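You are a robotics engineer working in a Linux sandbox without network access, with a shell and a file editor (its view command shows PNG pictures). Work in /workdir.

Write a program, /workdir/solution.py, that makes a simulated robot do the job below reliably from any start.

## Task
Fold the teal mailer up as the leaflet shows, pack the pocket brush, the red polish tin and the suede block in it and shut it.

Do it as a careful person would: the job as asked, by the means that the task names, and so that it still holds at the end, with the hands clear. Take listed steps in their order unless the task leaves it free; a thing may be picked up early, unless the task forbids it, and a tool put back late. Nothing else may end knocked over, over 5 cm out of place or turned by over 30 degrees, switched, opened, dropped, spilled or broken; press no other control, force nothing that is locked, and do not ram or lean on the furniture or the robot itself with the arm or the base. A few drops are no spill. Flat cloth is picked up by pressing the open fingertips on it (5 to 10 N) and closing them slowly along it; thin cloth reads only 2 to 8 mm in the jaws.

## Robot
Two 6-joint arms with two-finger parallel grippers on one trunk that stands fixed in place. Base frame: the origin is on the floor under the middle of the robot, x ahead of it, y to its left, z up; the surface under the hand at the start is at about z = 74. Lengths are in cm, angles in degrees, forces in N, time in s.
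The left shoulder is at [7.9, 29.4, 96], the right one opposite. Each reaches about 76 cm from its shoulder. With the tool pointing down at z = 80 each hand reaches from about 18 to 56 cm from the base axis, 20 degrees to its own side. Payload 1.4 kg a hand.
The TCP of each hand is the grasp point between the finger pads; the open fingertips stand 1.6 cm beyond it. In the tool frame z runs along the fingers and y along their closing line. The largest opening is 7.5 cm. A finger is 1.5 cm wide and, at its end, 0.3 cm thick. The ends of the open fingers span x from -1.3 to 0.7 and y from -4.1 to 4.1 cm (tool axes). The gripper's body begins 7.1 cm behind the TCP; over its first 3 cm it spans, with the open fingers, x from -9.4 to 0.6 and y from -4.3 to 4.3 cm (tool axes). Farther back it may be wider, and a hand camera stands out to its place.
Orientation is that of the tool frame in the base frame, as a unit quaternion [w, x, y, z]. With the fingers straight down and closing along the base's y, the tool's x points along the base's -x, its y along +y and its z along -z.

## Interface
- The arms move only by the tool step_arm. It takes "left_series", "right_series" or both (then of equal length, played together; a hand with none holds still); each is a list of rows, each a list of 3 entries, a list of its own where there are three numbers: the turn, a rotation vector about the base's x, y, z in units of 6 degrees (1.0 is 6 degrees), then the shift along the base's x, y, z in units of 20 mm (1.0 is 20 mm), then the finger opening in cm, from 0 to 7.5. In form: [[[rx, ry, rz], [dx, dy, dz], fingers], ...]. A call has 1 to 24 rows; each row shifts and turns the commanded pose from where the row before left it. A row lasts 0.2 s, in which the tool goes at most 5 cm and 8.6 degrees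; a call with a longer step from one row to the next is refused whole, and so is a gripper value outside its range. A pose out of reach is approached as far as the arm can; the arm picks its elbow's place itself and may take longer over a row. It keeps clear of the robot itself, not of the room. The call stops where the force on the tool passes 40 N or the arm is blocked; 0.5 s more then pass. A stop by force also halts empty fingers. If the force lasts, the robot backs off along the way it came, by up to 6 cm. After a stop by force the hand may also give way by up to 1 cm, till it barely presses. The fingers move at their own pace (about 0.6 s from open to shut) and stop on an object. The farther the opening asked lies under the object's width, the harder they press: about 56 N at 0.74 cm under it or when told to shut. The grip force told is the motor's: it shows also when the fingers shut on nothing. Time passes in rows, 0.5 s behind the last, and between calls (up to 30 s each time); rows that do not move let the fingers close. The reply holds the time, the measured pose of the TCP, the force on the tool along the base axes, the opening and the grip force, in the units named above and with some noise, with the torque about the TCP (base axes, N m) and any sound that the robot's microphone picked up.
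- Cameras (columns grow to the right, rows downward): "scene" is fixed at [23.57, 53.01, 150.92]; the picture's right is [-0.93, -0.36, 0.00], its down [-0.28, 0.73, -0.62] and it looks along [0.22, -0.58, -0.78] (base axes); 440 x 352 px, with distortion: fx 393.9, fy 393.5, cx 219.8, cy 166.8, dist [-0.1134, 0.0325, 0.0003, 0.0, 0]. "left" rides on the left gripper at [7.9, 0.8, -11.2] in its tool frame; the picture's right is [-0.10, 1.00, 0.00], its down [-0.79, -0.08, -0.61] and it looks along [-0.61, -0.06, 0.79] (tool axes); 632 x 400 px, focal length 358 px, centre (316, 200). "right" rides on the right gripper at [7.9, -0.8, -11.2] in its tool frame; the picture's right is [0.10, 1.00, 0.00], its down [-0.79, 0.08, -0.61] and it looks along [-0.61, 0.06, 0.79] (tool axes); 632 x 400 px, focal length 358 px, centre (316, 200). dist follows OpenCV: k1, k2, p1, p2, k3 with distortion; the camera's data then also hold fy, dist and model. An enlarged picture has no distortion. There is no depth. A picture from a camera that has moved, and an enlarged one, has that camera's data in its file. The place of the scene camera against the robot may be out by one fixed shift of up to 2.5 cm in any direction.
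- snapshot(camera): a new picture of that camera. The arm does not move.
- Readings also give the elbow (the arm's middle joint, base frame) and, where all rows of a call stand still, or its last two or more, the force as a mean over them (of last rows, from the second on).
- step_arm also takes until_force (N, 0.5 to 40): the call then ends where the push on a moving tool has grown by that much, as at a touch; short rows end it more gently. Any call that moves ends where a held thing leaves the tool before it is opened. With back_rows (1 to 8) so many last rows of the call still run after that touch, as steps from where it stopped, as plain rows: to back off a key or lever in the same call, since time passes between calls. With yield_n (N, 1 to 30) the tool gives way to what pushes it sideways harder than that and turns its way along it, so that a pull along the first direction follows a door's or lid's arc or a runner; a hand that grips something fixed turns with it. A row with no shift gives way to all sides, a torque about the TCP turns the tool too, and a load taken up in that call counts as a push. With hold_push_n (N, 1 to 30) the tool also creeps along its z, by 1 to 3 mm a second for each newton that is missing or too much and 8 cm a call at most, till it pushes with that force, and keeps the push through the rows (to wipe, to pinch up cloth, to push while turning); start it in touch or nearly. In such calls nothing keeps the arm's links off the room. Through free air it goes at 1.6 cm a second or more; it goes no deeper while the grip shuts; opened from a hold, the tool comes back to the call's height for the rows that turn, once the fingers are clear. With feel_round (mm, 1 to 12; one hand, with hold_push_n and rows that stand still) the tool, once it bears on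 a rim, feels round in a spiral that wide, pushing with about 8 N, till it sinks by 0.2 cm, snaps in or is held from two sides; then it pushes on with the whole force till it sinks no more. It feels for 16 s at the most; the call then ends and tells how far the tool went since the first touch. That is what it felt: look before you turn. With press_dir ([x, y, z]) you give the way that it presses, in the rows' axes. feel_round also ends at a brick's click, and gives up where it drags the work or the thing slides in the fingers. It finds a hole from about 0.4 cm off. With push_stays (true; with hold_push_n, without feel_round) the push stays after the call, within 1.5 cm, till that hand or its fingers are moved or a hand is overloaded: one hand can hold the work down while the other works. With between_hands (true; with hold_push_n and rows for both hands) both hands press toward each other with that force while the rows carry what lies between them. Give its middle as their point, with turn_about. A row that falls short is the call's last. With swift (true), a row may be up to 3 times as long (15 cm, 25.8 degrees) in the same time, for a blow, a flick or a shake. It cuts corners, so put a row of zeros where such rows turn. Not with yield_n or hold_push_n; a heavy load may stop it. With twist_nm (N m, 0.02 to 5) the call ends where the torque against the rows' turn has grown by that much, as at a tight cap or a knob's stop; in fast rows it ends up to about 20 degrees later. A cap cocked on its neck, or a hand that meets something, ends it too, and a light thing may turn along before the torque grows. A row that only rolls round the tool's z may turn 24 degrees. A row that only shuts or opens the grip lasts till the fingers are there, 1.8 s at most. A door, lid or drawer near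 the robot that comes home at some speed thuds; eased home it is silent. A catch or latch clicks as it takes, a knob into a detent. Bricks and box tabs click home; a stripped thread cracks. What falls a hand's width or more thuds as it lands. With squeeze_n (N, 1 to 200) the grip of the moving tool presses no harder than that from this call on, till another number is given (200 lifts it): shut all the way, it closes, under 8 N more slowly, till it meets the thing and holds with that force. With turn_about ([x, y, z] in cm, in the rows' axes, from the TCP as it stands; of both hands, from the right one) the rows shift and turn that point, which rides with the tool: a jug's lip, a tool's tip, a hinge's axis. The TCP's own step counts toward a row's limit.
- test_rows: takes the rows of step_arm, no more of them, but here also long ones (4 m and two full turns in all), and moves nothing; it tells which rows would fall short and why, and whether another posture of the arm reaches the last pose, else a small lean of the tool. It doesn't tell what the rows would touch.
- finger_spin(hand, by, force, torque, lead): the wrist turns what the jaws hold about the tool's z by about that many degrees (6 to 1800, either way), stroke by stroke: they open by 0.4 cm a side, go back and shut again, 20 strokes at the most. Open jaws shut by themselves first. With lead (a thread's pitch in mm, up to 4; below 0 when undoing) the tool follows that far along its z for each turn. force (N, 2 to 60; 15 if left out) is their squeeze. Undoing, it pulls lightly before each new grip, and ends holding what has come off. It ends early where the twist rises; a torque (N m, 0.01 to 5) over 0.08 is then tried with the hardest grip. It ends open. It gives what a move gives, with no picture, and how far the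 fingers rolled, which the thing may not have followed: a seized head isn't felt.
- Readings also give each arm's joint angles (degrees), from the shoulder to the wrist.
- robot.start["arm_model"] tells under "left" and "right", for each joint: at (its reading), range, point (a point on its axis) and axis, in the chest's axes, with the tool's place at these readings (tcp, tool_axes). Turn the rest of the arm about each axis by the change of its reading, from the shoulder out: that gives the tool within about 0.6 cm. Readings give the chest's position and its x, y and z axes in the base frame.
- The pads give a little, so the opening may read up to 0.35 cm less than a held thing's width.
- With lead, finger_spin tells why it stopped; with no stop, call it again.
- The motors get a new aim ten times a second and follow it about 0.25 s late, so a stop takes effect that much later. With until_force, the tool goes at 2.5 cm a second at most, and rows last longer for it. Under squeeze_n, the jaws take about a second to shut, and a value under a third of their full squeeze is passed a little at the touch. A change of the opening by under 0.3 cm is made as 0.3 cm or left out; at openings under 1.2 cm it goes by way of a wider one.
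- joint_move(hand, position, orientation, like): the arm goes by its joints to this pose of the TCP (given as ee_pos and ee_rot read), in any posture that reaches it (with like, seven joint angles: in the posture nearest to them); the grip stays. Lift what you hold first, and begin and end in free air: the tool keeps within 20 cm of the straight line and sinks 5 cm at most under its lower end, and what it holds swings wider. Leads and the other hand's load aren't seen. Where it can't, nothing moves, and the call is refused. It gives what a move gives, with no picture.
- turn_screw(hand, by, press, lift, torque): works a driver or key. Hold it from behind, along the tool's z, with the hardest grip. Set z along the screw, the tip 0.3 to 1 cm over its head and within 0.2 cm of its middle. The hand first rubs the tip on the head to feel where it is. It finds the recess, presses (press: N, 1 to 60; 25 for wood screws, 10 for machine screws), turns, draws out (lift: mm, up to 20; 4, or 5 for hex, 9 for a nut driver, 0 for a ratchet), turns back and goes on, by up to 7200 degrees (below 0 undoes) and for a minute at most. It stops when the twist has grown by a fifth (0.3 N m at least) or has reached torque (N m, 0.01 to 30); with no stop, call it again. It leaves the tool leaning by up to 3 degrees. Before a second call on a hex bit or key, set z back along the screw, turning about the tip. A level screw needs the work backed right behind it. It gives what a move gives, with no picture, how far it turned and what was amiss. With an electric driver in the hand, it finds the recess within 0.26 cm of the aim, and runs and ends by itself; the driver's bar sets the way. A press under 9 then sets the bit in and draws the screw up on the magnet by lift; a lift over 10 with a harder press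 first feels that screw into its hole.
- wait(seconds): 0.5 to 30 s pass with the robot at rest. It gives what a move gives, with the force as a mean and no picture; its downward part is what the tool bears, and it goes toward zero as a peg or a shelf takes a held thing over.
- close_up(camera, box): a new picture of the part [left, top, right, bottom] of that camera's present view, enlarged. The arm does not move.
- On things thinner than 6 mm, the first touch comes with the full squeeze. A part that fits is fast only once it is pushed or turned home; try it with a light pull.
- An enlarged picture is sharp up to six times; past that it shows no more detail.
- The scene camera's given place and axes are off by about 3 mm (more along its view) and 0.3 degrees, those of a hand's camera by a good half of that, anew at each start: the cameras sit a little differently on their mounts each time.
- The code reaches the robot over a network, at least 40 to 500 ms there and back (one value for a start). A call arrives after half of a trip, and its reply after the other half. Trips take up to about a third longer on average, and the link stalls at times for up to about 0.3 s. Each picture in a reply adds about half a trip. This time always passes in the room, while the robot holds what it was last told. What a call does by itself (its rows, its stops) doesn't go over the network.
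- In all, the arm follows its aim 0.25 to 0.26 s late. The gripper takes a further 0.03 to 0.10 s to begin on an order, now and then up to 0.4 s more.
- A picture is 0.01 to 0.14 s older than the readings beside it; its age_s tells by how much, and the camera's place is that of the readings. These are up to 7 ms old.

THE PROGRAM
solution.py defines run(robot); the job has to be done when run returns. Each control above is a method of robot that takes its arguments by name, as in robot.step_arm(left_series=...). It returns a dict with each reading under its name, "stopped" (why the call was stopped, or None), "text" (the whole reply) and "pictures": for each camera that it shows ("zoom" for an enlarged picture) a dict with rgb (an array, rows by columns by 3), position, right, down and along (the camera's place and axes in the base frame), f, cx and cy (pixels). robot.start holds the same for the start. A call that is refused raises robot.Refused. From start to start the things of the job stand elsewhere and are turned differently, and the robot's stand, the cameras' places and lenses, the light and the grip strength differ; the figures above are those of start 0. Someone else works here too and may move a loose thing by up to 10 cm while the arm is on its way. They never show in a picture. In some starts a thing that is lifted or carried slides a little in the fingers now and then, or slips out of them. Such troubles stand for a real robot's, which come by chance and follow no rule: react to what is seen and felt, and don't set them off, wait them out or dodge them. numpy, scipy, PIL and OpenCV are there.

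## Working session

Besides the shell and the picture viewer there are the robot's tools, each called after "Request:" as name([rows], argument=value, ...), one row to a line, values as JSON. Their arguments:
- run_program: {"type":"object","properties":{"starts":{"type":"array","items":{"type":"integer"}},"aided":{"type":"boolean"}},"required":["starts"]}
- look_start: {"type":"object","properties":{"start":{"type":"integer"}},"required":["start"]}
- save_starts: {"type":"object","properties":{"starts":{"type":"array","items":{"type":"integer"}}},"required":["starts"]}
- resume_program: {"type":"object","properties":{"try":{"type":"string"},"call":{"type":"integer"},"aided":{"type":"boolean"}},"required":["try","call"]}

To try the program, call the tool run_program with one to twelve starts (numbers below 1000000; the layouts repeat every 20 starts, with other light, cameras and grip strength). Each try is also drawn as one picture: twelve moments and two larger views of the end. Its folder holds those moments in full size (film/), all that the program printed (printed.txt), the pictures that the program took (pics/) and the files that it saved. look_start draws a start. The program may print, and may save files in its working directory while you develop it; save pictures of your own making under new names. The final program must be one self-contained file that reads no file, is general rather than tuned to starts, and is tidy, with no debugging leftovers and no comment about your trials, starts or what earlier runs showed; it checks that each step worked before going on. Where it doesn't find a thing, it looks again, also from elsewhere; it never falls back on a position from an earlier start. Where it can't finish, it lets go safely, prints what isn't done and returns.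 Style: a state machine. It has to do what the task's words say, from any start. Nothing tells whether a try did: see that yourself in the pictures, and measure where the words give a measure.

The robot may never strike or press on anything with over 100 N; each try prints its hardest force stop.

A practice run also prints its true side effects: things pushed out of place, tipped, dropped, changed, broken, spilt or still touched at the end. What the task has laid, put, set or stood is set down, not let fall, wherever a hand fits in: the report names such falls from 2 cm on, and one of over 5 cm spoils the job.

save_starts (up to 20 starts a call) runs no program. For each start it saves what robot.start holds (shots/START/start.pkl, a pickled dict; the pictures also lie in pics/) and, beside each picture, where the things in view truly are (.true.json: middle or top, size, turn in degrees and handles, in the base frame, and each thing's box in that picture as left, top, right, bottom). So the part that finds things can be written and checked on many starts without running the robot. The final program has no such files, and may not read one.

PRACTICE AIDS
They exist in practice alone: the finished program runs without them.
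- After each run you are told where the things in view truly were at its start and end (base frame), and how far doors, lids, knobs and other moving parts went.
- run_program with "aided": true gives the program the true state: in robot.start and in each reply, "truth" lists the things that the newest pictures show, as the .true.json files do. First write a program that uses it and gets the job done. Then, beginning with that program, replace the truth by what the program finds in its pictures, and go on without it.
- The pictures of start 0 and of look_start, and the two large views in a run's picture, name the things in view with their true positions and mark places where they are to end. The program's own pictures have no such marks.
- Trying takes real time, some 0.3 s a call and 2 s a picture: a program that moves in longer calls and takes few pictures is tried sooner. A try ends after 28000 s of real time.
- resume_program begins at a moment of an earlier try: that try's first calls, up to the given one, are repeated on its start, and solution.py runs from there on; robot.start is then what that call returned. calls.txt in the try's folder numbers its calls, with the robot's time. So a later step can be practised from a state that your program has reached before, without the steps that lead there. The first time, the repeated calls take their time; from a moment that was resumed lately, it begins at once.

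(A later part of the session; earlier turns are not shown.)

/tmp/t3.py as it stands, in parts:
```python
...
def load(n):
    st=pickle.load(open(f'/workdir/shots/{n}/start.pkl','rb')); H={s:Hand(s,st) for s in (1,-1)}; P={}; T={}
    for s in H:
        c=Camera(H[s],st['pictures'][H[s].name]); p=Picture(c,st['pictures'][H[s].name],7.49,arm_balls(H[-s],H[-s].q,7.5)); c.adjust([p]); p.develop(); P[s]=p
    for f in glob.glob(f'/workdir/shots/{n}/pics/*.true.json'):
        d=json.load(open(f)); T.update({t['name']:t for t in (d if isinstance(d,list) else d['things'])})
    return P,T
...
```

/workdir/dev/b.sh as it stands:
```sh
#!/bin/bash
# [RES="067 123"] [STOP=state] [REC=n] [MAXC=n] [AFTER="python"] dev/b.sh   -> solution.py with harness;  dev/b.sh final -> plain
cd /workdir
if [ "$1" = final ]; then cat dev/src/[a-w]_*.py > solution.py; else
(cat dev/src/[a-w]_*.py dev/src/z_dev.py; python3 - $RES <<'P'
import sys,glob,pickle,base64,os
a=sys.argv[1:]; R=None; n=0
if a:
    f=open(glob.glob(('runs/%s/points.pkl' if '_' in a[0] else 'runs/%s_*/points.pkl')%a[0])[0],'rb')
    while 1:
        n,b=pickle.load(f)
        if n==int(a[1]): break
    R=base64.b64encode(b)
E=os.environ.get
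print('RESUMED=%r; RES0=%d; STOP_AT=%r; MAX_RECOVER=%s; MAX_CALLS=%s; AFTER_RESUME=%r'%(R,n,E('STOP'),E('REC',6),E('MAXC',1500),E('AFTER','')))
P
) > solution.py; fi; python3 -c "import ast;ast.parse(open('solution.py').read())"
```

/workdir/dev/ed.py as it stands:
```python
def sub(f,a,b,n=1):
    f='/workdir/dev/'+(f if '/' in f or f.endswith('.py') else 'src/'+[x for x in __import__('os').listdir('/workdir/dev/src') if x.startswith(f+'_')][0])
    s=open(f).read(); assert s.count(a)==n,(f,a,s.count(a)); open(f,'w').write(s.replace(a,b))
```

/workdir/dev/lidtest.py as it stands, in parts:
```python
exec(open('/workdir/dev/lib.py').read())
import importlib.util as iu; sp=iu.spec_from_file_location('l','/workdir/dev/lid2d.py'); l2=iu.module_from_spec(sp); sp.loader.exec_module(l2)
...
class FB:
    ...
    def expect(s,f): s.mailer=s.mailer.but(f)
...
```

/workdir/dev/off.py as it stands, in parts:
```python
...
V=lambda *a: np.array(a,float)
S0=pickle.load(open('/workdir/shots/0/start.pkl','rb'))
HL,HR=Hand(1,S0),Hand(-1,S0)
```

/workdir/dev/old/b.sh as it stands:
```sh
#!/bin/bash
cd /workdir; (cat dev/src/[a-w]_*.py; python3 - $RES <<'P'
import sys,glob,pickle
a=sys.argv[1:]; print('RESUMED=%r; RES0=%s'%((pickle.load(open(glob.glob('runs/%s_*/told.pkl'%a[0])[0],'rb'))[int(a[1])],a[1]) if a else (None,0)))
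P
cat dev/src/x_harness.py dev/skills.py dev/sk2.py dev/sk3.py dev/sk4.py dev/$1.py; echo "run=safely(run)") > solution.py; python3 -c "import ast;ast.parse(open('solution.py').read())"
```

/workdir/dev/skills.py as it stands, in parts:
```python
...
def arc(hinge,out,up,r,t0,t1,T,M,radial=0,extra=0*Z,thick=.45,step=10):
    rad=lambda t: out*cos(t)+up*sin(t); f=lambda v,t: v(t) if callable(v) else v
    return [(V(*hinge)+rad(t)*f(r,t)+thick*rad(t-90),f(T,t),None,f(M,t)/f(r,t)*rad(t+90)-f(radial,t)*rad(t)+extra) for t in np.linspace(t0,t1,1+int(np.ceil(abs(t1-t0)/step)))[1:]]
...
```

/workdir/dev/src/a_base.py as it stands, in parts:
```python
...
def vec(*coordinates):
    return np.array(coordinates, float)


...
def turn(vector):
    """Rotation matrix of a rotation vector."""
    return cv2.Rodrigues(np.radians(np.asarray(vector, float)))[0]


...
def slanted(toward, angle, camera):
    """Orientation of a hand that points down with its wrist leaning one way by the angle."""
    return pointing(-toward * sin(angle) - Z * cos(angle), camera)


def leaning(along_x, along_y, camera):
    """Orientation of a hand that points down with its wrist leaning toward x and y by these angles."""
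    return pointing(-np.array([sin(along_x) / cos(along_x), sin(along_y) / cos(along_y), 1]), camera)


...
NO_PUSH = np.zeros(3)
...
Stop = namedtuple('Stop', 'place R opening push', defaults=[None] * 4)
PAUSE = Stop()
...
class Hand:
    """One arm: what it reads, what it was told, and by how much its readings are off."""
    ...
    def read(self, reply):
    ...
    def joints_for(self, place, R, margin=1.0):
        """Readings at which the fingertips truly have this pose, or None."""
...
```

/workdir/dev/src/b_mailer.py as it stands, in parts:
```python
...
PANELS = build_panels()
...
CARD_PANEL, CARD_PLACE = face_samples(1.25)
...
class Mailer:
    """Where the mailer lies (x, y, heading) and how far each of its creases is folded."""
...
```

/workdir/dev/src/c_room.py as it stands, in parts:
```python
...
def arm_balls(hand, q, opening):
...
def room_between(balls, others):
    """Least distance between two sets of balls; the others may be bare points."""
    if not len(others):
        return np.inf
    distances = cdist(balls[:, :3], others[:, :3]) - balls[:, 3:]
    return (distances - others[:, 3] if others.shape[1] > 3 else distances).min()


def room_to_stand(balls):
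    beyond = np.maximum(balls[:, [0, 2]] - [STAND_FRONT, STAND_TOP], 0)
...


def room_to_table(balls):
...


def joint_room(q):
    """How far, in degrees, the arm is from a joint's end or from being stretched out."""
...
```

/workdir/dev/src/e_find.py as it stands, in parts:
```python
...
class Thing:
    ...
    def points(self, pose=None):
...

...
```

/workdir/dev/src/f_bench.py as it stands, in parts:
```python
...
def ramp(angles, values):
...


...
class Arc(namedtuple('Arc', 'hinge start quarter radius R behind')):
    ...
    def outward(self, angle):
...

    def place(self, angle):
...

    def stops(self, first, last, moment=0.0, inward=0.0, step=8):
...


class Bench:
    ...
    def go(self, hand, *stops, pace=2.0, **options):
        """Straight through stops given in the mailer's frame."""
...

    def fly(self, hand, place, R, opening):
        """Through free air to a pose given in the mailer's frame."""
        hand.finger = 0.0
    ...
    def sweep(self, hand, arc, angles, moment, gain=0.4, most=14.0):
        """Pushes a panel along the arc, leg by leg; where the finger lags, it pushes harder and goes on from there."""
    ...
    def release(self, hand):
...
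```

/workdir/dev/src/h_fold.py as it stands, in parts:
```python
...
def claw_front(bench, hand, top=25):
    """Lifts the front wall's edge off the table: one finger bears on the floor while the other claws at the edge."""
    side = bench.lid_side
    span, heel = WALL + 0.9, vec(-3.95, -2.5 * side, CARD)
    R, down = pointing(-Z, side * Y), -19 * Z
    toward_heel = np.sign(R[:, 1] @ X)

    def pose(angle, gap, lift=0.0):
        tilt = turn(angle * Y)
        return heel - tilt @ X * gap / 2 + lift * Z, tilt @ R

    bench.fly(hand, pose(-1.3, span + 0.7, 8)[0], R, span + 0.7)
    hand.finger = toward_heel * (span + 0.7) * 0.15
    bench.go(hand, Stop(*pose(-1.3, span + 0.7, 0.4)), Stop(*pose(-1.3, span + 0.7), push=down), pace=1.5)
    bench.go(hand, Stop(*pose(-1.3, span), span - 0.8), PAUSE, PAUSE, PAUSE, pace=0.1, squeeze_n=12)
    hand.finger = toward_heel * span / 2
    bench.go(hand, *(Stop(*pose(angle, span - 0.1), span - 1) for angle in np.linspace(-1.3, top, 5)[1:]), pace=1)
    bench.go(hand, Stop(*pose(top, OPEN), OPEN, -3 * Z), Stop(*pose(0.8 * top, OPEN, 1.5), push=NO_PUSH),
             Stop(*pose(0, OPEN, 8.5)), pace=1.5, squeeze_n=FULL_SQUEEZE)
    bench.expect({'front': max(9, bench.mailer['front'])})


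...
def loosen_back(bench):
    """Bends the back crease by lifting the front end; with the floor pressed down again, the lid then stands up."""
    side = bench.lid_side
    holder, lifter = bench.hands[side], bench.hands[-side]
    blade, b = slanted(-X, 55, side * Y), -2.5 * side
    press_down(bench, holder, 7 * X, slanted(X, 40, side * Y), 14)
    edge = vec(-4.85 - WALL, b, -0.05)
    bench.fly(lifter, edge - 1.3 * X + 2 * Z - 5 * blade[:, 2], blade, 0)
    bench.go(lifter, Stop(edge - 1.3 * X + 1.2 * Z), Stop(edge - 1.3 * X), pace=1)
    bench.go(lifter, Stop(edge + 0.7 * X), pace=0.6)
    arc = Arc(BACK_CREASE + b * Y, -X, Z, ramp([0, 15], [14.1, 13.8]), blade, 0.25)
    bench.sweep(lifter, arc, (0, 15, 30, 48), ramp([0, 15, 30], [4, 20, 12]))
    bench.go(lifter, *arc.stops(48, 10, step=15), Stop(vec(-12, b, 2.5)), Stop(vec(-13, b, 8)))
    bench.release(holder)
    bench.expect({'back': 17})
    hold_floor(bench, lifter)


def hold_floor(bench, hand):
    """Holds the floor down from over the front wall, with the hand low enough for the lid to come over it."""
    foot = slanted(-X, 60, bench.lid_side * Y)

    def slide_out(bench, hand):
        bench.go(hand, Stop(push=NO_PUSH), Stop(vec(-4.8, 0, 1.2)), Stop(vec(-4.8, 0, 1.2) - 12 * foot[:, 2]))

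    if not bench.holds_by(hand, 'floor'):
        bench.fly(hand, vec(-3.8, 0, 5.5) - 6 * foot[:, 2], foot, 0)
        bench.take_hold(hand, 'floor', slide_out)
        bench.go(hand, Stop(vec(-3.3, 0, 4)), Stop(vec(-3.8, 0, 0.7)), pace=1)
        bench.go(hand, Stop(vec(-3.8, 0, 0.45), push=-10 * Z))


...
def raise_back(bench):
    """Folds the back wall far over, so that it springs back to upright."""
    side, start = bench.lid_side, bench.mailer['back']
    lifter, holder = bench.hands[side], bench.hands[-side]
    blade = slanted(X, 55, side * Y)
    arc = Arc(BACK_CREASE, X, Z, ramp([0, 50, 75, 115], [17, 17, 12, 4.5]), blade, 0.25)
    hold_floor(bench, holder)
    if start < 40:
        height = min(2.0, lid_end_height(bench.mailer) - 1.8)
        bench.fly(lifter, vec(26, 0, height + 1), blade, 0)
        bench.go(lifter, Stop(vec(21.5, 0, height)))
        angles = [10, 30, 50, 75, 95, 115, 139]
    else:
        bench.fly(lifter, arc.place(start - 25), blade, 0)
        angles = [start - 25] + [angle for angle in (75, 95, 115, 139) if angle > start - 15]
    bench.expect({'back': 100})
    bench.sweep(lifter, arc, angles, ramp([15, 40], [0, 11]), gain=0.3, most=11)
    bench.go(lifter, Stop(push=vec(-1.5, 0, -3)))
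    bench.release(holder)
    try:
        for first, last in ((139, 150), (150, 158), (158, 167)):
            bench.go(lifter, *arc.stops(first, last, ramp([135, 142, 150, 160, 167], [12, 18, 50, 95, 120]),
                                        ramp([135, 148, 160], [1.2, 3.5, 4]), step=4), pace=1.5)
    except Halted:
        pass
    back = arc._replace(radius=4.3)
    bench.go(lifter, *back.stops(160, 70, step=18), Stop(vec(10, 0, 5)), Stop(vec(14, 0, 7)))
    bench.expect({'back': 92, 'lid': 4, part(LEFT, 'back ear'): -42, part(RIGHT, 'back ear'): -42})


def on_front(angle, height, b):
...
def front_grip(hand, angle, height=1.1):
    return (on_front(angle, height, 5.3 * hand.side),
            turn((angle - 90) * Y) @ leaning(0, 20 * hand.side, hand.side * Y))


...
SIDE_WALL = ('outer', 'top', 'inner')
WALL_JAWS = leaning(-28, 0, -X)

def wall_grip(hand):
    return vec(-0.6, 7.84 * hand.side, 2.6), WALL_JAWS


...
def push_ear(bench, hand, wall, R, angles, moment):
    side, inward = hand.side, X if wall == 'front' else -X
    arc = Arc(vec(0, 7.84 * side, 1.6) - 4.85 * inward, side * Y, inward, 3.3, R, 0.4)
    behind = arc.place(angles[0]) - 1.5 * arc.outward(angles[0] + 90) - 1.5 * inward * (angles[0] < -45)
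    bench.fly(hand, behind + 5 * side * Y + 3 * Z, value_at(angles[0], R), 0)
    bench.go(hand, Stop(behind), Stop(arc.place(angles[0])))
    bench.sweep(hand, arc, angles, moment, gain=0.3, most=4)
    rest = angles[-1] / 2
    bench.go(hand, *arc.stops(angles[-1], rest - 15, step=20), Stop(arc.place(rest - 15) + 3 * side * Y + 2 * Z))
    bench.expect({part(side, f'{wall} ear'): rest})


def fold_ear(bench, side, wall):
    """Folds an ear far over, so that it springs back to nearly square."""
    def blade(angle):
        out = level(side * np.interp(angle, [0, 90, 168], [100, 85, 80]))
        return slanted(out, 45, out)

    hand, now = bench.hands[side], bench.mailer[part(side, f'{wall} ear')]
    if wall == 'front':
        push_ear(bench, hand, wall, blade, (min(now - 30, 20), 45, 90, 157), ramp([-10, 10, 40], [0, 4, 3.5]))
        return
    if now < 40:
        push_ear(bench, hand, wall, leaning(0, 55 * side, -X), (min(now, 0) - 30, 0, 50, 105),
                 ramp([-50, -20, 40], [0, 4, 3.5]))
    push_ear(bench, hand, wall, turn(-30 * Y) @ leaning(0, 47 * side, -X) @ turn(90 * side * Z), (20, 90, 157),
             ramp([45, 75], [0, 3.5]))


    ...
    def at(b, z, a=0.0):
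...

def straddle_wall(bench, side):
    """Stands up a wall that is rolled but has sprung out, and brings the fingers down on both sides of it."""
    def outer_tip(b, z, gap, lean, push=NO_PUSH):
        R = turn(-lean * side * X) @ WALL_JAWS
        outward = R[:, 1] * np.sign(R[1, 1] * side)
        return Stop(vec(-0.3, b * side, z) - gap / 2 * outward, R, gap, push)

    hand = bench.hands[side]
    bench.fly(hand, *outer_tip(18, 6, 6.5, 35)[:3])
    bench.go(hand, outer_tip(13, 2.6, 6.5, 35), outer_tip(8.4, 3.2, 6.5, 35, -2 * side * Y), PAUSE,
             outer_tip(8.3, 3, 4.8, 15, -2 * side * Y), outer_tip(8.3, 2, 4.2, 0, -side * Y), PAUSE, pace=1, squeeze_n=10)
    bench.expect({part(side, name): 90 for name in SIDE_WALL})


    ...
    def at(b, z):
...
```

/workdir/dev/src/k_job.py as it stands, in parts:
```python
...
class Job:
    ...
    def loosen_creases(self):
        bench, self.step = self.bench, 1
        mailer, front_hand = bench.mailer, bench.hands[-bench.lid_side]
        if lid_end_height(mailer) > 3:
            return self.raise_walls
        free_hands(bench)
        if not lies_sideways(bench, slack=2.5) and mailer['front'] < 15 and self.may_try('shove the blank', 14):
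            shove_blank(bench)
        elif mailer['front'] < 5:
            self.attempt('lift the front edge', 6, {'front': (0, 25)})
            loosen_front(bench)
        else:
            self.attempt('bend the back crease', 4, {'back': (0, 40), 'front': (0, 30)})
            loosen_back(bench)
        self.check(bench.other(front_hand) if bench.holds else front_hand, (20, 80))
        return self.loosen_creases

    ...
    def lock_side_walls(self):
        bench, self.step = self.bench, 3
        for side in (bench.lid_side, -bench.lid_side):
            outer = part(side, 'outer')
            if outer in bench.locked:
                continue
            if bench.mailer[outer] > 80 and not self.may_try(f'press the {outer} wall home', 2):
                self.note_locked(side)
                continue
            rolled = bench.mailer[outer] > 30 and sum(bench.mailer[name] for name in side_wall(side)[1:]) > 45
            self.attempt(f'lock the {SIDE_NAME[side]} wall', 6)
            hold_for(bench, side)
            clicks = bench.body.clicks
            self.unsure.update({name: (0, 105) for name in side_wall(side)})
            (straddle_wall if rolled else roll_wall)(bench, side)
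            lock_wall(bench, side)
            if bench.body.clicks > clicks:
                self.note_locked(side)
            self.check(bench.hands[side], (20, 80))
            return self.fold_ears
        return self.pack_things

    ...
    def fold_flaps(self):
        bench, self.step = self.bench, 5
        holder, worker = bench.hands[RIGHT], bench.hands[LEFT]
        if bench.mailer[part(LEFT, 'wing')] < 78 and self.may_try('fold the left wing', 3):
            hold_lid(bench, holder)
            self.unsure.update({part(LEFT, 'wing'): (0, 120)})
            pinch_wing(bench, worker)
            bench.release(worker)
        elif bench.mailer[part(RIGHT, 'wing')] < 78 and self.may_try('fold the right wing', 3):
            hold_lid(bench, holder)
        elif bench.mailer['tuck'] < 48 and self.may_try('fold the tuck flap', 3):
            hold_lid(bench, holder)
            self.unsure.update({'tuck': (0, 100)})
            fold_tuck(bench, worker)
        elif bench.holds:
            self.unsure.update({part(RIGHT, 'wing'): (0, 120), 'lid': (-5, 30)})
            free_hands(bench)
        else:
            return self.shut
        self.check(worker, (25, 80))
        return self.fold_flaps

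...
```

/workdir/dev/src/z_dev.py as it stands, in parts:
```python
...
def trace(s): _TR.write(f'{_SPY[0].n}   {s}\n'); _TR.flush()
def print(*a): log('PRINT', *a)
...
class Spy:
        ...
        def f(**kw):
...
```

```bash
cd /workdir; cat > /tmp/e1.py <<'E'
exec(open('/workdir/dev/ed.py').read())
sub('h','''    bench.sweep(lifter, arc, (0, 15, 30, 48), ramp([0, 15, 30], [4, 20, 12]))
    bench.go(lifter, *arc.stops(48, 10, step=15), Stop(vec(-12, b, 2.5)), Stop(vec(-13, b, 8)))
    bench.release(holder)
    bench.expect({'back': 17})
''','''    bench.sweep(lifter, arc, (0, 15, 30, 52, 76), ramp([0, 15, 30], [4, 20, 12]))
    bench.go(lifter, *arc.stops(76, 20, step=15), Stop(vec(-12, b, 4.5)), Stop(vec(-13, b, 13)))
    bench.release(holder)
    bench.expect({'back': 30})
''')
sub('h','''        bench.fly(hand, vec(-3.8, 0, 5.5) - 6 * foot[:, 2], foot, 0)
''','''        bench.fly(hand, vec(-5, 0, 12), foot, 0)
''')
sub('h','''        bench.go(hand, Stop(vec(-3.3, 0, 4)), Stop(vec(-3.8, 0, 0.7)), pace=1)
''','''        bench.go(hand, Stop(vec(-2.5, 0, 8)), Stop(vec(-3.3, 0, 4)), Stop(vec(-3.8, 0, 0.7)), pace=1)
''')
sub('h','''ramp([0, 50, 75, 115], [17, 17, 12, 4.5])''','''ramp([0, 45, 57, 72, 95], [17, 17, 12, 8, 4.5])''')
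sub('h','''        angles = [10, 30, 50, 75, 95, 115, 139]
''','''        angles = [10, 45, 57, 72, 95, 115, 139]
''')
sub('h','''(75, 95, 115, 139) if''','''(57, 72, 95, 115, 139) if''')
sub('h','''    bench.sweep(lifter, arc, angles, ramp([15, 40], [0, 11]), gain=0.3, most=11)
''','''    bench.sweep(lifter, arc, angles, ramp([25, 65], [0, 11]), gain=0.3, most=11)
''')
sub('h','''    behind = arc.place(angles[0]) - 1.5 * arc.outward(angles[0] + 90) - 1.5 * inward * (angles[0] < -45)
''','''    behind = arc.place(angles[0]) - 1.5 * arc.outward(angles[0] + 90) - inward * (angles[0] < -45)
''')
sub('h','''        push_ear(bench, hand, wall, leaning(0, 55 * side, -X), (min(now, 0) - 30, 0, 50, 105),
                 ramp([-50, -20, 40], [0, 4, 3.5]))
''','''        push_ear(bench, hand, wall, under_wing, (min(now, 0) - 30, 0, 50, 105), ramp([-50, -20, 40], [0, 4, 3.5]))
''')
sub('h','''        return slanted(out, 45, out)

''','''        return slanted(out, 45, out)

    def under_wing(angle):
        """Behind the mailer the wrist leans forward, away from the leaflet."""
        return leaning(np.interp(angle, [-20, 30], [-16, 0]), side * np.interp(angle, [-60, 0], [45, 55]), -X)

''')
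sub('h','''def straddle_wall(bench, side):''','''def right_back_wall(bench, side):
    """Pushes the back wall upright: while it leans out, its ear keeps the side wall from going down."""
    hand, behind = bench.hands[side], vec(7.5, 6.3 * side, 3.8)
    bench.fly(hand, behind + 6 * side * Y + 2 * Z, leaning(-12, 58 * side, -X), 0)
    bench.go(hand, Stop(behind), Stop(behind - 2.4 * X, push=-1.8 * X), PAUSE, PAUSE, Stop(behind, push=NO_PUSH),
             Stop(behind + 7 * side * Y + 3 * Z), pace=1)
    bench.expect({'back': 90})


def straddle_wall(bench, side):''')
sub('k','''            (straddle_wall if rolled else roll_wall)(bench, side)
''','''            if rolled and not bench.locked:
                right_back_wall(bench, side)
            (straddle_wall if rolled else roll_wall)(bench, side)
''')
sub('k','''{'back': (0, 40), 'front': (0, 30)}''','''{'back': (0, 50), 'front': (0, 35)}''')
E
python3 /tmp/e1.py; RES="079_start7 281" REC=1 STOP=pack_things dev/b.sh;  awk '$1>=44 && $1<=58' runs/079_start1/trace.txt | cut -c1-200; awk '$1>=136 && $1<=152' runs/079_start2/trace.txt | cut -c1-170 | grep -v "check |"; awk '$1>=343 && $1<=357' runs/079_start8/trace.txt | cut -c1-220
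```

```text
45   trial_pictures:8/travel |r e[0 0 -0] F[1 0 1] g7.5 | 
46  calibrate_on_blank brush[62.7 31.4 17.5]d[0 0 2.5] tin[57.5 -35.4 8.4]d[0.2 -0.2 0 ] block[68.7 -20.2 171.9]d[0.4 -0.2 -3.1] [-0.3 0.1 1.1 0.1 -1.3 1.8] [0 0.3 0.5 -1.2 -0.5 -2.9]
46 STATE clear_way t=62 
46 STATE turn_blank t=62 
47   shove_blank:5/home |r e[0 0 -0] F[0 0 4] g7.5 | 
48   shove_blank:7/fly |l e[-0.1 -0.1 -0.3] F[1 0 -4] g0.0 | 
49   shove_blank:7/fly |r e[0.1 0.3 0 ] F[0 1 -1] g0.0 | 
50   shove_blank:10 |l e[-0.2 0 -0.2] F[0 0 0] g0.0 |r e[0 -0.1 -0.2] F[0 1 -2] g0.0 | 
51 STOP stopped in row 24 (right hand): the arm was blocked (hand on something outside); the commanded pose is now the measured one
51   shove_blank:21 |l e[0 0 0] F[0 0 0] g0.0 |r e[0 0 0] F[0 0 0] g0.0 | M[37.5 0 0.1 -62 0 ]
51 SETBACK stopped in row 24 (right hand): the arm was blocked (hand on something outside); the commanded pose is now the measured one ['turn_blank', 'shove_blank', 'play', 'halt']
51 STATE turn_blank t=86 upset
52   clear_hands:11 |l e[0.4 -0.1 0 ] F[-1 0 1] g1.0 | 
53   clear_hands:12/back_off |l e[0.5 -0.2 -0.4] F[-1 1 7] g1.0 | 
54   clear_hands:14/home |l e[0.6 0.1 -0.2] F[-1 -1 -2] g1.0 | 
55  anchor left False [-0.6 0.2 0.2] [-0.7 0.2 1.3]
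56   clear_hands:11 |r e[-0.5 -0.4 -0.3] F[2 1 -2] g1.0 | 
57   clear_hands:12/back_off |r e[-1 -0.8 -1.1] F[1 1 1] g1.0 | 
58   clear_hands:14/home |r e[-1 -0.9 -0.8] F[2 3 12] g1.0 | 
136   set_down:2 |r e[-0.1 -0.1 0 ] F[0 1 -2] g5.2 | tin[60 -36.6 74.9 254 0 ]
137   let_go:5 |r e[-0.4 -0.1 0.1] F[0 0 -2] g6.8 | 
138   let_go:6 |r e[-0.4 -0.3 -0.8] F[0 -4 7] g6.8 | 
139   set_down:4 |r e[-0.2 0 -0.3] F[0 -3 4] g6.8 | 
140   view:3/views |r e[-0.1 -0.1 -0.3] F[0 -1 4] g7.5 | 
141  locate brush[60 28.1 98.8]d[0.4 -0.1 -3.2] tin[60.6 -36.8 0.9]d[0.6 -0.2 0 ] block[39.1 -37.1 3.2]d[0 -0.5 3.2]
143  saw clear_way:8/check [35 3.2 272 ] d[0.2 -0.4 0 ]  m91/1.00 0.0s
143 STATE clear_way t=321 
143 STATE loosen_creases t=321 
144   loosen_front:2/home |r e[-0.1 -0.1 -0.1] F[0 0 2] g7.5 | 
145   claw_front:11/fly |l e[0 -0.1 -0.2] F[0 1 0] g6.8 | 
146 STOP stopped in row 8 (left hand): the force on the tool passed its limit at 40 N (the readings are from after the stop); the commanded pose is now the measured one
146   claw_front:13 |l e[0 0 0] F[0 0 0] g6.8 | 
146 SETBACK stopped in row 8 (left hand): the force on the tool passed its limit at 40 N (the readings are from after the stop); the commanded pose is now the measured on
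146 STATE loosen_creases t=330 upset
147   clear_hands:11 |l e[0 0 -0] F[0 0 0] g6.8 | 
148   clear_hands:12/back_off |l e[-0.1 -0.1 -0.2] F[-1 1 4] g6.8 | 
149   clear_hands:14/home |l e[0 0 -0] F[-1 0 1] g6.8 | 
150  anchor left False [0 0 0] [0 0.1 0 ]
151   clear_hands:11 |r e[0 0 -0] F[0 0 0] g7.5 | 
152   clear_hands:12/back_off |r e[0 -0.1 -0.1] F[0 0 3] g7.5 | 
343   views_into_box:5/views |l e[0 0.1 -0.3] F[-1 0 1] g7.5 | 
344  saw views_into_box:6 [43.9 0.1 -1.8] d[0 0.2 0.2] RT=90(95) m38/0.87 0.0s
345   views_into_box:4/home |l e[-0.2 -0.2 -0.1] F[0 1 1] g7.5 | 
346   views_into_box:5/views |r e[0.1 0.3 -0.4] F[0 0 -1] g7.5 | 
347  saw views_into_box:6 [43.7 0 -1.6] d[-0.2 0.1 0.4] RT=90(95) RI=90(84) m62/0.91 0.0s
347  saw views_into_box:14 [43.8 0 -1.9] d[-0.1 0.1 0.1] RT=90(95) RI=90(84) m100/0.89 0.1s
347  inspect_box brush[44.5 4.7 177.7]*d[-0.1 0.3 0.7] tin[59.3 -31 -2.7]d[-0.3 0 0 ] block[58.8 38.2 71 ]d[-0.3 0.1 -19 ]
348   view:3/views |r e[0.1 0.1 -0.3] F[1 -1 -1] g7.5 | 
349  locate brush[44.5 4.7 177.7]*d[-0.1 0.3 0.7] tin[59.9 -31.3 0.9]d[0.3 -0.3 0 ] block[58.8 38.2 71 ]d[-0.3 0.1 -19 ]
349  pick red polish tin right cost 0.7 lean 38 out 121 open 7.5
350   pick_up:4/travel |r e[-0.3 0 -1.1] F[0 0 1] g7.5 | tin[53.1 -28 74.9 81 0 ]
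352   pick_up:10 |r e[-0.1 -0.1 -0.6] F[1 -1 -3] g7.5 | 
353   pick_up:11 |r e[0.2 0.2 -0.1] F[1 -1 -3] g7.5 | 
354   pick_up:12 |r e[0.5 0 0 ] F[2 -1 -3] g0.0 | 
355   let_go:5 |r e[0.6 0 0 ] F[2 -1 -4] g1.6 | 
356   let_go:6 |r e[0.1 -0.1 -0.6] F[0 0 1] g1.6 | 
356 SETBACK the fingers missed the red polish tin ['pack_things', 'pack', 'pick_up']
356 STATE pack_things t=660 upset
357   clear_hands:11 |l e[-0.3 -0.2 -0.1] F[0 1 2] g7.5 | 
```

Request:
resume_program(try="079_start7", call=281, aided=true)

```text
start 7: the program ran to its end; ended at 777 s after 73 calls; force stops 0; side effects: none; picture: runs/080_start7/film.png
truly, at the start (base frame, cm): teal mailer middle [32.3, 11.1, 74.1], turned -73.0 degrees; pocket brush middle [59.0, 40.8, 75.0], turned -9.0 degrees; teal mailer inside top [32.7, 11.2, 74.2], turned -73.0 degrees; red polish tin middle [42.6, -21.5, 74.9], turned -23.0 degrees; suede block middle [41.9, -13.3, 74.9], turned -69.0 degrees; teal mailer left outer wall middle [29.2, 21.4, 74.1], turned to -0.0 degrees (shut 90.0, open 0.0); teal mailer left back ear middle [36.4, 22.7, 74.1], turned to 0.0 degrees (shut 90.0, open 0.0); teal mailer left wall top middle [28.4, 24.1, 74.1], turned to -0.0 degrees (shut 90.0, open 0.0); teal mailer right inner wall middle [37.0, -4.5, 74.1], turned to -0.0 degrees (shut 90.0, open 0.0); teal mailer left inner wall middle [27.6, 26.7, 74.1], turned to -0.0 degrees (shut 90.0, open 0.0); teal mailer right wall top middle [36.2, -1.8, 74.1], turned to -0.0 degrees (shut 90.0, open 0.0); teal mailer right front ear middle [28.2, -0.5, 74.1], turned to -0.0 degrees (shut 90.0, open 0.0); teal mailer right outer wall middle [35.4, 0.9, 74.1], turned to -0.0 degrees (shut 90.0,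 open 0.0); teal mailer left front ear middle [22.5, 18.5, 74.1], turned to -0.0 degrees (shut 90.0, open 0.0); teal mailer back wall middle [39.5, 13.3, 74.1], turned to -0.0 degrees (shut 90.0, open 0.0); teal mailer left lid wing middle [44.0, 24.2, 74.1], turned to 0.0 degrees (shut 90.0, open 0.0)
truly, at the end (base frame, cm): teal mailer middle [44.2, 0.4, 74.1], turned -90.0 degrees; pocket brush middle [59.0, 40.8, 75.0], turned -9.0 degrees; teal mailer inside top [44.6, 0.4, 74.2], turned -90.0 degrees; red polish tin middle [60.6, -30.4, 74.9], turned 56.0 degrees; suede block middle [42.1, -36.7, 74.9], turned -90.0 degrees; teal mailer right inner wall middle [44.1, -15.9, 74.2], turned to -0.1 degrees (shut 90.0, open 0.0); teal mailer right wall top middle [44.2, -13.1, 74.1], turned to 0.1 degrees (shut 90.0, open 0.0); teal mailer left inner wall middle [44.2, 9.4, 79.6], turned to 70.5 degrees (shut 90.0, open 0.0); teal mailer left lid wing middle [49.4, 9.6, 84.1], turned to 0.5 degrees (shut 90.0, open 0.0); teal mailer right lid wing middle [49.3, -8.7, 84.1], turned to 0.0 degrees (shut 90.0, open 0.0); teal mailer left front ear middle [39.4, 8.4, 77.3], turned to 85.6 degrees (shut 90.0, open 0.0); teal mailer right front ear middle [39.4, -7.5, 77.3], turned to 86.3 degrees (shut 90.0, open 0.0); teal mailer left outer wall middle [44.2, 10.2, 76.1], turned to 51.2 degrees (shut 90.0, open 0.0); teal mailer right outer wall middle [44.2, -10.3, 74.1], turned to 0.5 degrees (shut 90.0, open 0.0); teal mailer right back ear middle [47.2, -7.7, 76.7], turned to 81.1 degrees (shut 90.0, open 0.0); teal mailer left back ear middle [47.2, 8.5, 76.7], turned to 82.8 degrees (shut 90.0, open 0.0)
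truly, parts that move: teal mailer left outer wall turns from 90 (shut) to 0 (open) degrees: -0 at the start, -0 to 90.3 on the way, 51.2 at the end; teal mailer left back ear turns from 90 (shut) to 0 (open) degrees: 0 at the start, -57.5 to 148.2 on the way, 82.8 at the end; teal mailer left wall top turns from 90 (shut) to 0 (open) degrees: -0 at the start, -0.1 to 69.1 on the way, 38.6 at the end; teal mailer right inner wall turns from 90 (shut) to 0 (open) degrees: -0 at the start, -0.1 to -0 on the way, -0.1 at the end; teal mailer left inner wall turns from 90 (shut) to 0 (open) degrees: -0 at the start, -0.1 to 118.3 on the way, 70.5 at the end; teal mailer right wall top turns from 90 (shut) to 0 (open) degrees: -0 at the start, -0 to 0.3 on the way, 0.1 at the end; teal mailer right front ear turns from 90 (shut) to 0 (open) degrees: -0 at the start, -0 to 167.8 on the way, 86.3 at the end; teal mailer right outer wall turns from 90 (shut) to 0 (open) degrees: -0 at the start, -0 to 2 on the way, 0.5 at the end
```

```bash
cd /workdir; cat runs/080*/trace.txt | cut -c1-150 | grep -v "/fly |.*| $" | grep -v "check |" | head -40; tail -3 runs/080*/log.txt | cut -c1-200
```

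```text
281 STATE fold_ears t=564 
281 STATE lock_side_walls t=564 
282   right_back_wall:3/fly |l e[-0.1 0 -0.1] F[1 -1 -1] g0.0 | M[44.1 0.3 0.1 -1 0 ] F=90 B=82 LO=50 LI=64 LFE=87 LBE=80 RFE=86 RBE=81 tin[60.6 -30.4
283   right_back_wall:4 |l e[-0.2 -0.1 -0.3] F[0 1 1] g0.0 | M[43.9 0.4 0.1 0 0 ] B=87 LBE=84
285   straddle_wall:9 |l e[0.4 0.1 0.4] F[-1 0 2] g4.1 | M[44.1 0.3 0.1 -1 0 ] B=84 L=8 LO=86 LI=87 LFE=89 LBE=89
286 NOTE {'the left forearm leant on something, up to 4 N': ''}
286   lock_wall:6 |l e[0.1 0 0.2] F[1 0 -1] g0.6 | LO=90 LI=114
287   lock_wall:13 |l e[0 0.2 0 ] F[0 0 -12] g0.6 | 
288   lock_wall:14 |l e[0.1 0.2 0 ] F[0 0 -7] g0.6 | 
289   lock_wall:15 |l e[0 0 -0.1] F[-1 0 1] g2.5 | LO=51 LI=67 LFE=88 LBE=82
290   lock_wall:19 |l e[0 -0.1 -0.1] F[0 0 -2] g0.0 | LO=49 LI=75
291   lock_wall:20 |l e[-0.2 0 -0.3] F[-2 1 5] g0.0 | LO=50 LI=67
295  saw lock_side_walls:20/check [43.8 -0.2 -1.1] d[-0.3 -0.5 -0.1] LO=51 LT=24 LI=79(67) LBE=90(82) RFE=91(86) m90/0.99 1.0s
295 STATE fold_ears t=603 
295 STATE lock_side_walls t=603 
297   right_back_wall:4 |l e[-0.2 0 -0.4] F[1 1 1] g0.0 | M[43.9 0.4 0.1 0 0 ] B=87 LBE=84
299   straddle_wall:9 |l e[0.2 0 0.4] F[-1 0 4] g4.2 | M[44.1 0.2 0.1 -1 0 ] B=85 LO=87 LI=89 LFE=89 LBE=89
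300 NOTE {'the left forearm leant on something, up to 4 N': ''}
300   lock_wall:6 |l e[0 0.1 0.2] F[-1 0 1] g0.6 | LO=90 LI=117
301   lock_wall:13 |l e[-0.1 0.2 0 ] F[-1 0 -10] g0.6 | 
302   lock_wall:14 |l e[-0.1 0.2 0 ] F[-1 0 -6] g0.6 | 
303   lock_wall:15 |l e[0.1 0 0.1] F[-1 1 2] g2.5 | LO=51 LI=69 LBE=83
304   lock_wall:19 |l e[-0.1 0 0 ] F[0 0 -1] g0.0 | LO=49 LI=76
305   lock_wall:20 |l e[-0.2 0.1 -0.1] F[-2 1 5] g0.0 | LI=69
309  saw lock_side_walls:20/check [43.9 -0.2 -1.1] d[-0.2 -0.5 -0.1] LO=52 LT=22 LI=83(69) LBE=90(83) RFE=91(86) RBE=77(81) m90/0.99 0.9s
309 STATE fold_ears t=644 
309 STATE lock_side_walls t=644 
311   right_back_wall:4 |l e[-0.1 0 -0.2] F[0 1 1] g0.0 | M[43.9 0.4 0.1 1 0 ]
313 NOTE {'the left forearm leant on something, up to 5 N': ''}
313   straddle_wall:9 |l e[0.3 0 0.5] F[-1 0 2] g4.0 | M[44.1 0.2 0.1 -1 0 ] LO=88 LI=90 LBE=89
314   lock_wall:6 |l e[0.2 0.1 0.2] F[0 0 0] g0.6 | LO=90 LI=118
315   lock_wall:13 |l e[0 0.2 -0.1] F[-1 0 -9] g0.6 | 
316   lock_wall:14 |l e[0.1 0.1 0 ] F[-1 0 -5] g0.6 | 
317   lock_wall:15 |l e[-0.1 -0.1 0.1] F[0 1 1] g2.5 | LO=51 LI=70 LBE=83
318   lock_wall:19 |l e[0 -0.1 0 ] F[1 0 -3] g0.0 | LO=49 LI=76
319   lock_wall:20 |l e[-0.1 -0.1 -0.1] F[0 1 3] g0.0 | LI=70
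323  saw lock_side_walls:20/check [43.9 -0.2 -1.1] d[-0.2 -0.4 -0.1] LO=52 LT=24 LI=80(70) LBE=90(83) RFE=92(86) RBE=76(81) m90/1.00 0.9s
323 STATE fold_ears t=684 
323 STATE lock_side_walls t=684 
325   right_back_wall:4 |l e[0 0.1 -0.4] F[1 0 1] g0.0 | M[43.9 0.4 0.1 0 0 ] B=87
351 STATE fold_ears t=764 
351 STATE lock_side_walls t=764 
351 GIVEUP could not lock the left wall
```

```bash
cd /workdir; cat > /tmp/t.py <<'E'
exec(open('/workdir/dev/lib.py').read())
import json,pickle
np.set_printoptions(precision=1,suppress=True,linewidth=170)
st=pickle.load(open('/workdir/shots/0/start.pkl','rb'))
side=1;h=Hand(side,st);o=Hand(-side,st)
names=list(PANELS); sel=np.isin(CARD_PANEL,[names.index(n) for n in ('lid','tuck','left wing','right wing')])
for bx in (43,):
 for lean in (-28,-34,-40):
  J=leaning(lean,0,-X)
  for slope in (0,6):
    m=Mailer({'x':bx,'y':0,'heading':0,'back':90,'lid':slope,'front':90}); pts=m.points()[sel]
    O=arm_balls(o,o.joints_for(m.at(front_grip(o,90)[0]),front_grip(o,90)[1]),0)
    O2=arm_balls(o,o.joints_for(m.at(wall_grip(o)[0]),J),0)
    def tip(b,z,gap,R=J): return vec(-.3,b-gap/2,z),R,gap
    def outer_tip(b,z,gap,l):
        R = turn(-l * side * X) @ J; outward = R[:, 1] * np.sign(R[1, 1] * side)
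        return vec(-0.3, b * side, z) - gap / 2 * outward, R, gap
    def tip(b,z,gap,R=J): return vec(-.3,b+gap/2,z),R,gap
    P=[tip(10.8,8.5,7.5),tip(5.8,8.2,7.5),tip(4.3,6.2,7.5),tip(5.1,2.4,7.5),(vec(-.3,7.1,1.4),J,2.6),(vec(-.3,7.85,1.3),J,0),(vec(-.3,7.84,5.6),J,0),outer_tip(13,2.6,6.5,35),outer_tip(8.4,3.2,6.5,35),outer_tip(8.3,3,4.8,15),outer_tip(8.3,2,4.2,0)]
    out=[]
    for p,R,g in P:
        q=h.joints_for(m.at(p),R)
        if q is None: out.append('none'); continue
        B=arm_balls(h,q,g); d=cdist(B[:,:3],pts)-B[:,3:]
        out.append('%.1f/%.0f/%.0f'%(d[-10:].min(),room_between(B,O),joint_room(q)))
    print(bx,lean,slope,' '.join(out),'| both %.1f stand %.1f'%(room_between(B,O2),room_to_stand(O2)))
E
python3 /tmp/t.py; grep -E " B=| L=" runs/079_start6/trace.txt | awk '$1>238' | cut -c1-140 | head -12
```

```text
43 -28 0 9.3/8/38 7.3/3/35 5.4/1/34 2.6/2/36 2.0/0/35 2.0/1/35 4.9/2/35 10.7/8/44 7.4/4/42 4.1/3/38 2.4/-1/34 | both -0.3 stand 8.6
43 -28 6 8.9/8/38 6.8/3/35 4.8/1/34 1.6/2/36 0.9/0/35 0.8/1/35 4.2/2/35 10.3/8/44 6.9/4/42 3.3/3/38 1.3/-1/34 | both -0.3 stand 8.6
43 -34 0 10.2/8/40 8.3/3/38 6.7/2/37 4.4/2/39 4.0/0/37 3.9/1/38 6.2/3/37 11.4/8/38 8.5/4/42 5.6/3/40 4.2/-0/37 | both -0.3 stand 7.8
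43 -34 6 9.6/8/40 7.6/3/38 5.8/2/37 3.2/2/39 2.6/0/37 2.6/1/38 5.3/3/37 11.1/8/38 7.7/4/42 4.6/3/40 2.9/-0/37 | both -0.3 stand 7.8
43 -40 0 11.2/8/43 9.5/3/40 8.1/2/40 6.2/3/41 5.9/1/40 5.8/2/40 7.7/3/40 12.3/8/33 9.6/4/37 7.2/3/43 6.1/1/39 | both -0.2 stand 7.2
43 -40 6 10.4/8/43 8.6/3/40 7.0/2/40 4.9/3/41 4.5/1/40 4.4/2/40 6.6/3/40 11.8/8/33 8.7/4/37 6.0/3/43 4.7/1/39 | both -0.2 stand 7.2
296   lock_wall:6 |r e[-0.1 0.3 0 ] F[-1 -1 2] g1.3 | B=82 LO=1 RI=95
```

```bash
cd /workdir; cat > /tmp/t.py <<'E'
exec(open('/workdir/dev/lib.py').read())
import json,pickle
np.set_printoptions(precision=1,suppress=True,linewidth=170)
st=pickle.load(open('/workdir/shots/0/start.pkl','rb'))
side=1;h=Hand(side,st);o=Hand(-side,st)
names=list(PANELS); sel=np.isin(CARD_PANEL,[names.index(n) for n in ('lid','tuck','left wing','right wing')])
m=Mailer({'x':43.5,'y':0,'heading':0,'back':90,'lid':4,'front':90}); pts=m.points()[sel]
def B_(hh,p,R,g):
    q=hh.joints_for(m.at(p),R); return arm_balls(hh,q,g),joint_room(q)
for lean in (-28,-33):
  J=leaning(lean,0,-X)
  def outer_tip(b,z,gap,l):
        R = turn(-l * side * X) @ J; outward = R[:, 1] * np.sign(R[1, 1] * side)
        return vec(-0.3, b * side, z) - gap / 2 * outward, R, gap
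  def tip(b,z,gap,R=J): return vec(-.3,b+gap/2,z),R,gap
  P=[tip(4.3,6.2,7.5),(vec(-.3,7.1,1.4),J,2.6),(vec(-.3,7.85,1.3),J,0),outer_tip(8.3,2,4.2,0)]
  W=[B_(h,*p)[0] for p in P]
  H={'front%d'%l:(on_front(90,1.1,-5.3),leaning(0,-l,-Y)) for l in (20,28,34)}
  H.update({'wall%d/%.1f'%(l,a):(vec(a,-7.84,2.6),leaning(l,0,-X)) for l,a in ((-28,-.6),(-42,-.6),(-50,0),(-55,.5))})
  for k,(p,R) in H.items():
    O,jr=B_(o,p,R,0); out=[]
    for B in W:
        d=cdist(B[:,:3],O[:,:3])-B[:,3:]-O[:,3]; i,j=np.unravel_index(d.argmin(),d.shape); out.append('%.1f(%d,%d)'%(d.min(),i-len(B),j-len(O)))
    print(lean,k,' '.join(out),'lid %.1f table %.1f stand %.1f jr %.0f'%(room_between(O,pts),room_to_table(O[:14]),room_to_stand(O),jr))
E
python3 /tmp/t.py
```

```text
-28 front20 1.5(-13,-44) 0.1(-8,-8) 0.9(-8,-8) -0.7(-8,-8) lid 0.3 table 8.7 stand 17.0 jr 33
-28 front28 3.2(-13,-44) 3.0(-8,-8) 3.9(-8,-8) 2.1(-8,-8) lid 0.4 table 6.7 stand 16.9 jr 35
-28 front34 4.3(-13,-11) 4.7(-38,-11) 5.4(-38,-11) 3.7(-38,-11) lid 1.1 table 5.2 stand 17.0 jr 37
-28 wall-28/-0.6 2.5(-8,-8) 0.8(-8,-8) 1.7(-8,-8) -0.2(-8,-8) lid 0.7 table 8.2 stand 9.1 jr 35
-28 wall-42/-0.6 4.1(-8,-8) 2.4(-8,-8) 3.1(-8,-8) 1.5(-8,-8) lid 3.3 table 4.4 stand 7.6 jr 41
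-28 wall-50/0.0 5.3(-13,-39) 3.8(-8,-8) 4.5(-8,-8) 3.0(-9,-8) lid 4.2 table 2.2 stand 7.7 jr 43
-28 wall-55/0.5 5.3(-13,-42) 4.6(-9,-8) 5.3(-9,-8) 3.7(-9,-8) lid 4.5 table 0.7 stand 8.1 jr 43
-33 front20 1.6(-13,-44) 0.5(-8,-8) 1.2(-8,-8) -0.4(-8,-8) lid 0.3 table 8.7 stand 17.0 jr 33
-33 front28 3.2(-13,-11) 3.3(-8,-8) 4.1(-8,-8) 2.4(-8,-8) lid 0.4 table 6.7 stand 16.9 jr 35
-33 front34 4.2(-13,-11) 4.7(-38,-11) 5.5(-38,-11) 3.8(-38,-11) lid 1.1 table 5.2 stand 17.0 jr 37
-33 wall-28/-0.6 2.6(-8,-8) 1.0(-8,-8) 1.8(-8,-8) -0.0(-8,-8) lid 0.7 table 8.2 stand 9.1 jr 35
-33 wall-42/-0.6 3.3(-8,-8) 1.5(-8,-8) 2.3(-8,-8) 0.6(-8,-8) lid 3.3 table 4.4 stand 7.6 jr 41
-33 wall-50/0.0 4.6(-8,-8) 2.7(-8,-8) 3.4(-8,-8) 1.9(-8,-8) lid 4.2 table 2.2 stand 7.7 jr 43
-33 wall-55/0.5 5.2(-13,-39) 3.5(-8,-8) 4.2(-8,-8) 2.8(-8,-8) lid 4.5 table 0.7 stand 8.1 jr 43
```

```bash
cd /workdir; cat > /tmp/e1.py <<'E'
exec(open('/workdir/dev/ed.py').read())
sub('h','''    return (on_front(angle, height, 5.3 * hand.side),
            turn((angle - 90) * Y) @ leaning(0, 20 * hand.side, hand.side * Y))''','''    return (on_front(angle, height, 4.6 * hand.side),
            turn((angle - 90) * Y) @ leaning(0, 28 * hand.side, hand.side * Y))''')
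sub('h','WALL_JAWS = leaning(-28, 0, -X)','WALL_JAWS = leaning(-31, 0, -X)')
sub('h','''    return vec(-0.6, 7.84 * hand.side, 2.6), WALL_JAWS
''','''    return vec(0.2, 7.84 * hand.side, 2.6), leaning(-46, 0, -X)
''')
sub('h','''@ turn(90 * side * Z), (20, 90, 157),
             ramp([45, 75], [0, 3.5]))''','''@ turn(90 * side * Z), (20, 90, 171),
             ramp([45, 75], [0, 3.5]))''')
sub('h','''    rest = angles[-1] / 2
''','''    rest = min(angles[-1], 165) / 2
''')
sub('k','''            if rolled and not bench.locked:
''','''            if not bench.locked:
''')
sub('h','''    bench.go(hand, Stop(*pose(-1.3, span + 0.7, 0.4)), Stop(*pose(-1.3, span + 0.7), push=down), pace=1.5)
''','''    bench.go(hand, *(Stop(*pose(-1.3, span + 0.7, lift)) for lift in (1.8, 1.1, 0.6, 0.3)),
             Stop(*pose(-1.3, span + 0.7), push=down), pace=1.5)
''')
E
python3 /tmp/e1.py; grep -m2 "STATE fold_ears" runs/079_start6/log.txt; RES="079_start7 194" REC=1 STOP=pack_things MAXC=345 dev/b.sh; cat > dev/tr.sh <<'E'
#!/bin/bash
# dev/tr.sh run from to [width]
awk -v a=$2 -v b=$3 '$1>=a && $1<=b' /workdir/runs/$1*/trace.txt | grep -vE "(/fly|/check|/look|/home|/views|/travel) \|.*\| $" | sed 's/\/sweep//;s/   / /' | cut -c1-${4:-140}
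E
chmod +x dev/tr.sh; grep -n "def shove_blank" -A32 dev/src/g_prepare.py
```

```text
198 STATE fold_ears t=366 
210 STATE fold_ears t=393 upset
150:def shove_blank(bench):
151-    """Presses on the blank and slides it toward where it is to lie."""
152-    stroke, plan = plan_shove(bench)
153-    for hand in bench.hands.values():
154-        if hand is not next(iter(plan)):
155-            bench.home(hand)
156-    for hand, press in plan.items():
157-        bench.fly(hand, press.spot - 7 * press.R[:, 2], press.R, 0)
158-        bench.take_hold(hand, 'floor', lift_off)
159-    bench.holds.clear()
160-    bench.body.play({hand: hand.line([bench.placed(hand, Stop(press.spot + 0.5 * Z))], 2)
161-                     for hand, press in plan.items()})
162-    count = int(max(abs(stroke.get('heading', 0)) / 4, np.hypot(stroke['x'], stroke['y']))) + 3
163-    way, ways, down = on_the_way(bench.mailer, stroke, count), {}, -SHOVE_PRESS * Z
164-    for hand, press in plan.items():
165-        places = [mailer.at(press.spot) for mailer in way]
166-        drags = [SHOVE_PRESS / 3 * step / max(0.2, np.linalg.norm(step)) for step in np.diff(places, axis=0)]
167-        angles = [hand.joints_near(place, mailer.axes @ press.R, hand.aim) for place, mailer in zip(places, way)]
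168-        ways[hand] = ([(angles[0], 0, down * share) for share in (0.3, 0.6, 1, 1)]
169-                      + [(q, 0, down + drag) for q, drag in zip(angles, drags[:1] + drags)]
170-                      + [(angles[-1], 0, down * share) for share in (1, 0.5, 0)])
171-    bench.body.play(ways)
172-    bench.mailer = on_the_way(bench.mailer, stroke, 6)[4]
173-    bench.body.play({hand: hand.line([Stop(hand.goal[0] + Z), Stop(hand.goal[0] + Z - 6 * hand.goal[1][:, 2])], 2)
174-                     for hand in plan})
```

Request:
resume_program(try="079_start7", call=194, aided=true)

```text
start 7: the program ran to its end; ended at 643 s after 120 calls; force stops 0; side effects: care box left side is still touched; care box left inner is still touched; picture: runs/081_start7/film.png
truly, at the start (base frame, cm): teal mailer middle [32.3, 11.1, 74.1], turned -73.0 degrees; pocket brush middle [59.0, 40.8, 75.0], turned -9.0 degrees; teal mailer inside top [32.7, 11.2, 74.2], turned -73.0 degrees; red polish tin middle [42.6, -21.5, 74.9], turned -23.0 degrees; suede block middle [41.9, -13.3, 74.9], turned -69.0 degrees; teal mailer left outer wall middle [29.2, 21.4, 74.1], turned to -0.0 degrees (shut 90.0, open 0.0); teal mailer left back ear middle [36.4, 22.7, 74.1], turned to 0.0 degrees (shut 90.0, open 0.0); teal mailer left wall top middle [28.4, 24.1, 74.1], turned to -0.0 degrees (shut 90.0, open 0.0); teal mailer right inner wall middle [37.0, -4.5, 74.1], turned to -0.0 degrees (shut 90.0, open 0.0); teal mailer left inner wall middle [27.6, 26.7, 74.1], turned to -0.0 degrees (shut 90.0, open 0.0); teal mailer right wall top middle [36.2, -1.8, 74.1], turned to -0.0 degrees (shut 90.0, open 0.0); teal mailer right front ear middle [28.2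, -0.5, 74.1], turned to -0.0 degrees (shut 90.0, open 0.0); teal mailer right outer wall middle [35.4, 0.9, 74.1], turned to -0.0 degrees (shut 90.0, open 0.0); teal mailer left front ear middle [22.5, 18.5, 74.1], turned to -0.0 degrees (shut 90.0, open 0.0); teal mailer back wall middle [39.5, 13.3, 74.1], turned to -0.0 degrees (shut 90.0, open 0.0); teal mailer left lid wing middle [44.0, 24.2, 74.1], turned to 0.0 degrees (shut 90.0, open 0.0)
truly, at the end (base frame, cm): teal mailer middle [43.5, 0.0, 74.1], turned -90.0 degrees; pocket brush middle [59.0, 40.8, 75.0], turned -9.0 degrees; teal mailer inside top [43.9, 0.0, 74.2], turned -90.0 degrees; red polish tin middle [60.6, -30.4, 74.9], turned 56.0 degrees; suede block middle [42.1, -36.7, 74.9], turned -90.0 degrees; teal mailer left outer wall middle [43.5, 8.0, 76.7], turned to 90.4 degrees (shut 90.0, open 0.0); teal mailer left inner wall middle [43.5, 7.6, 76.7], turned to 84.7 degrees (shut 90.0, open 0.0); teal mailer left wall top middle [43.5, 7.8, 79.3], turned to 95.8 degrees (shut 90.0, open 0.0); teal mailer left front ear middle [40.7, 7.8, 76.6], turned to 89.8 degrees (shut 90.0, open 0.0); teal mailer left back ear middle [46.3, 7.8, 76.6], turned to 89.8 degrees (shut 90.0, open 0.0); teal mailer left lid wing middle [48.0, 9.1, 84.1], turned to 1.3 degrees (shut 90.0, open 0.0); teal mailer front wall middle [38.6, 0.0, 76.7], turned to 89.3 degrees (shut 90.0, open 0.0); teal mailer back wall middle [48.4, 0.0, 76.7], turned to 89.0 degrees (shut 90.0, open 0.0); teal mailer lid middle [48.0, 0.0, 84.0], turned to 6.3 degrees (shut 90.0, open 0.0); teal mailer right inner wall middle [43.5, -7.6, 76.7], turned to 83.0 degrees (shut 90.0, open 0.0); teal mailer right wall top middle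 [43.5, -7.9, 79.3], turned to 96.2 degrees (shut 90.0, open 0.0)
truly, parts that move: teal mailer left outer wall turns from 90 (shut) to 0 (open) degrees: -0 at the start, -0 to 90.4 on the way, 90.4 at the end; teal mailer left back ear turns from 90 (shut) to 0 (open) degrees: 0 at the start, -57.5 to 167.3 on the way, 89.8 at the end; teal mailer left wall top turns from 90 (shut) to 0 (open) degrees: -0 at the start, -0.1 to 98.6 on the way, 95.8 at the end; teal mailer right inner wall turns from 90 (shut) to 0 (open) degrees: -0 at the start, -0.1 to 106.8 on the way, 83 at the end; teal mailer left inner wall turns from 90 (shut) to 0 (open) degrees: -0 at the start, -0.1 to 108 on the way, 84.7 at the end; teal mailer right wall top turns from 90 (shut) to 0 (open) degrees: -0 at the start, -0 to 102.5 on the way, 96.2 at the end; teal mailer right front ear turns from 90 (shut) to 0 (open) degrees: -0 at the start, -0 to 166.7 on the way, 89.4 at the end; teal mailer right outer wall turns from 90 (shut) to 0 (open) degrees: -0 at the start, -0 to 90.1 on the way, 89.5 at the end
```

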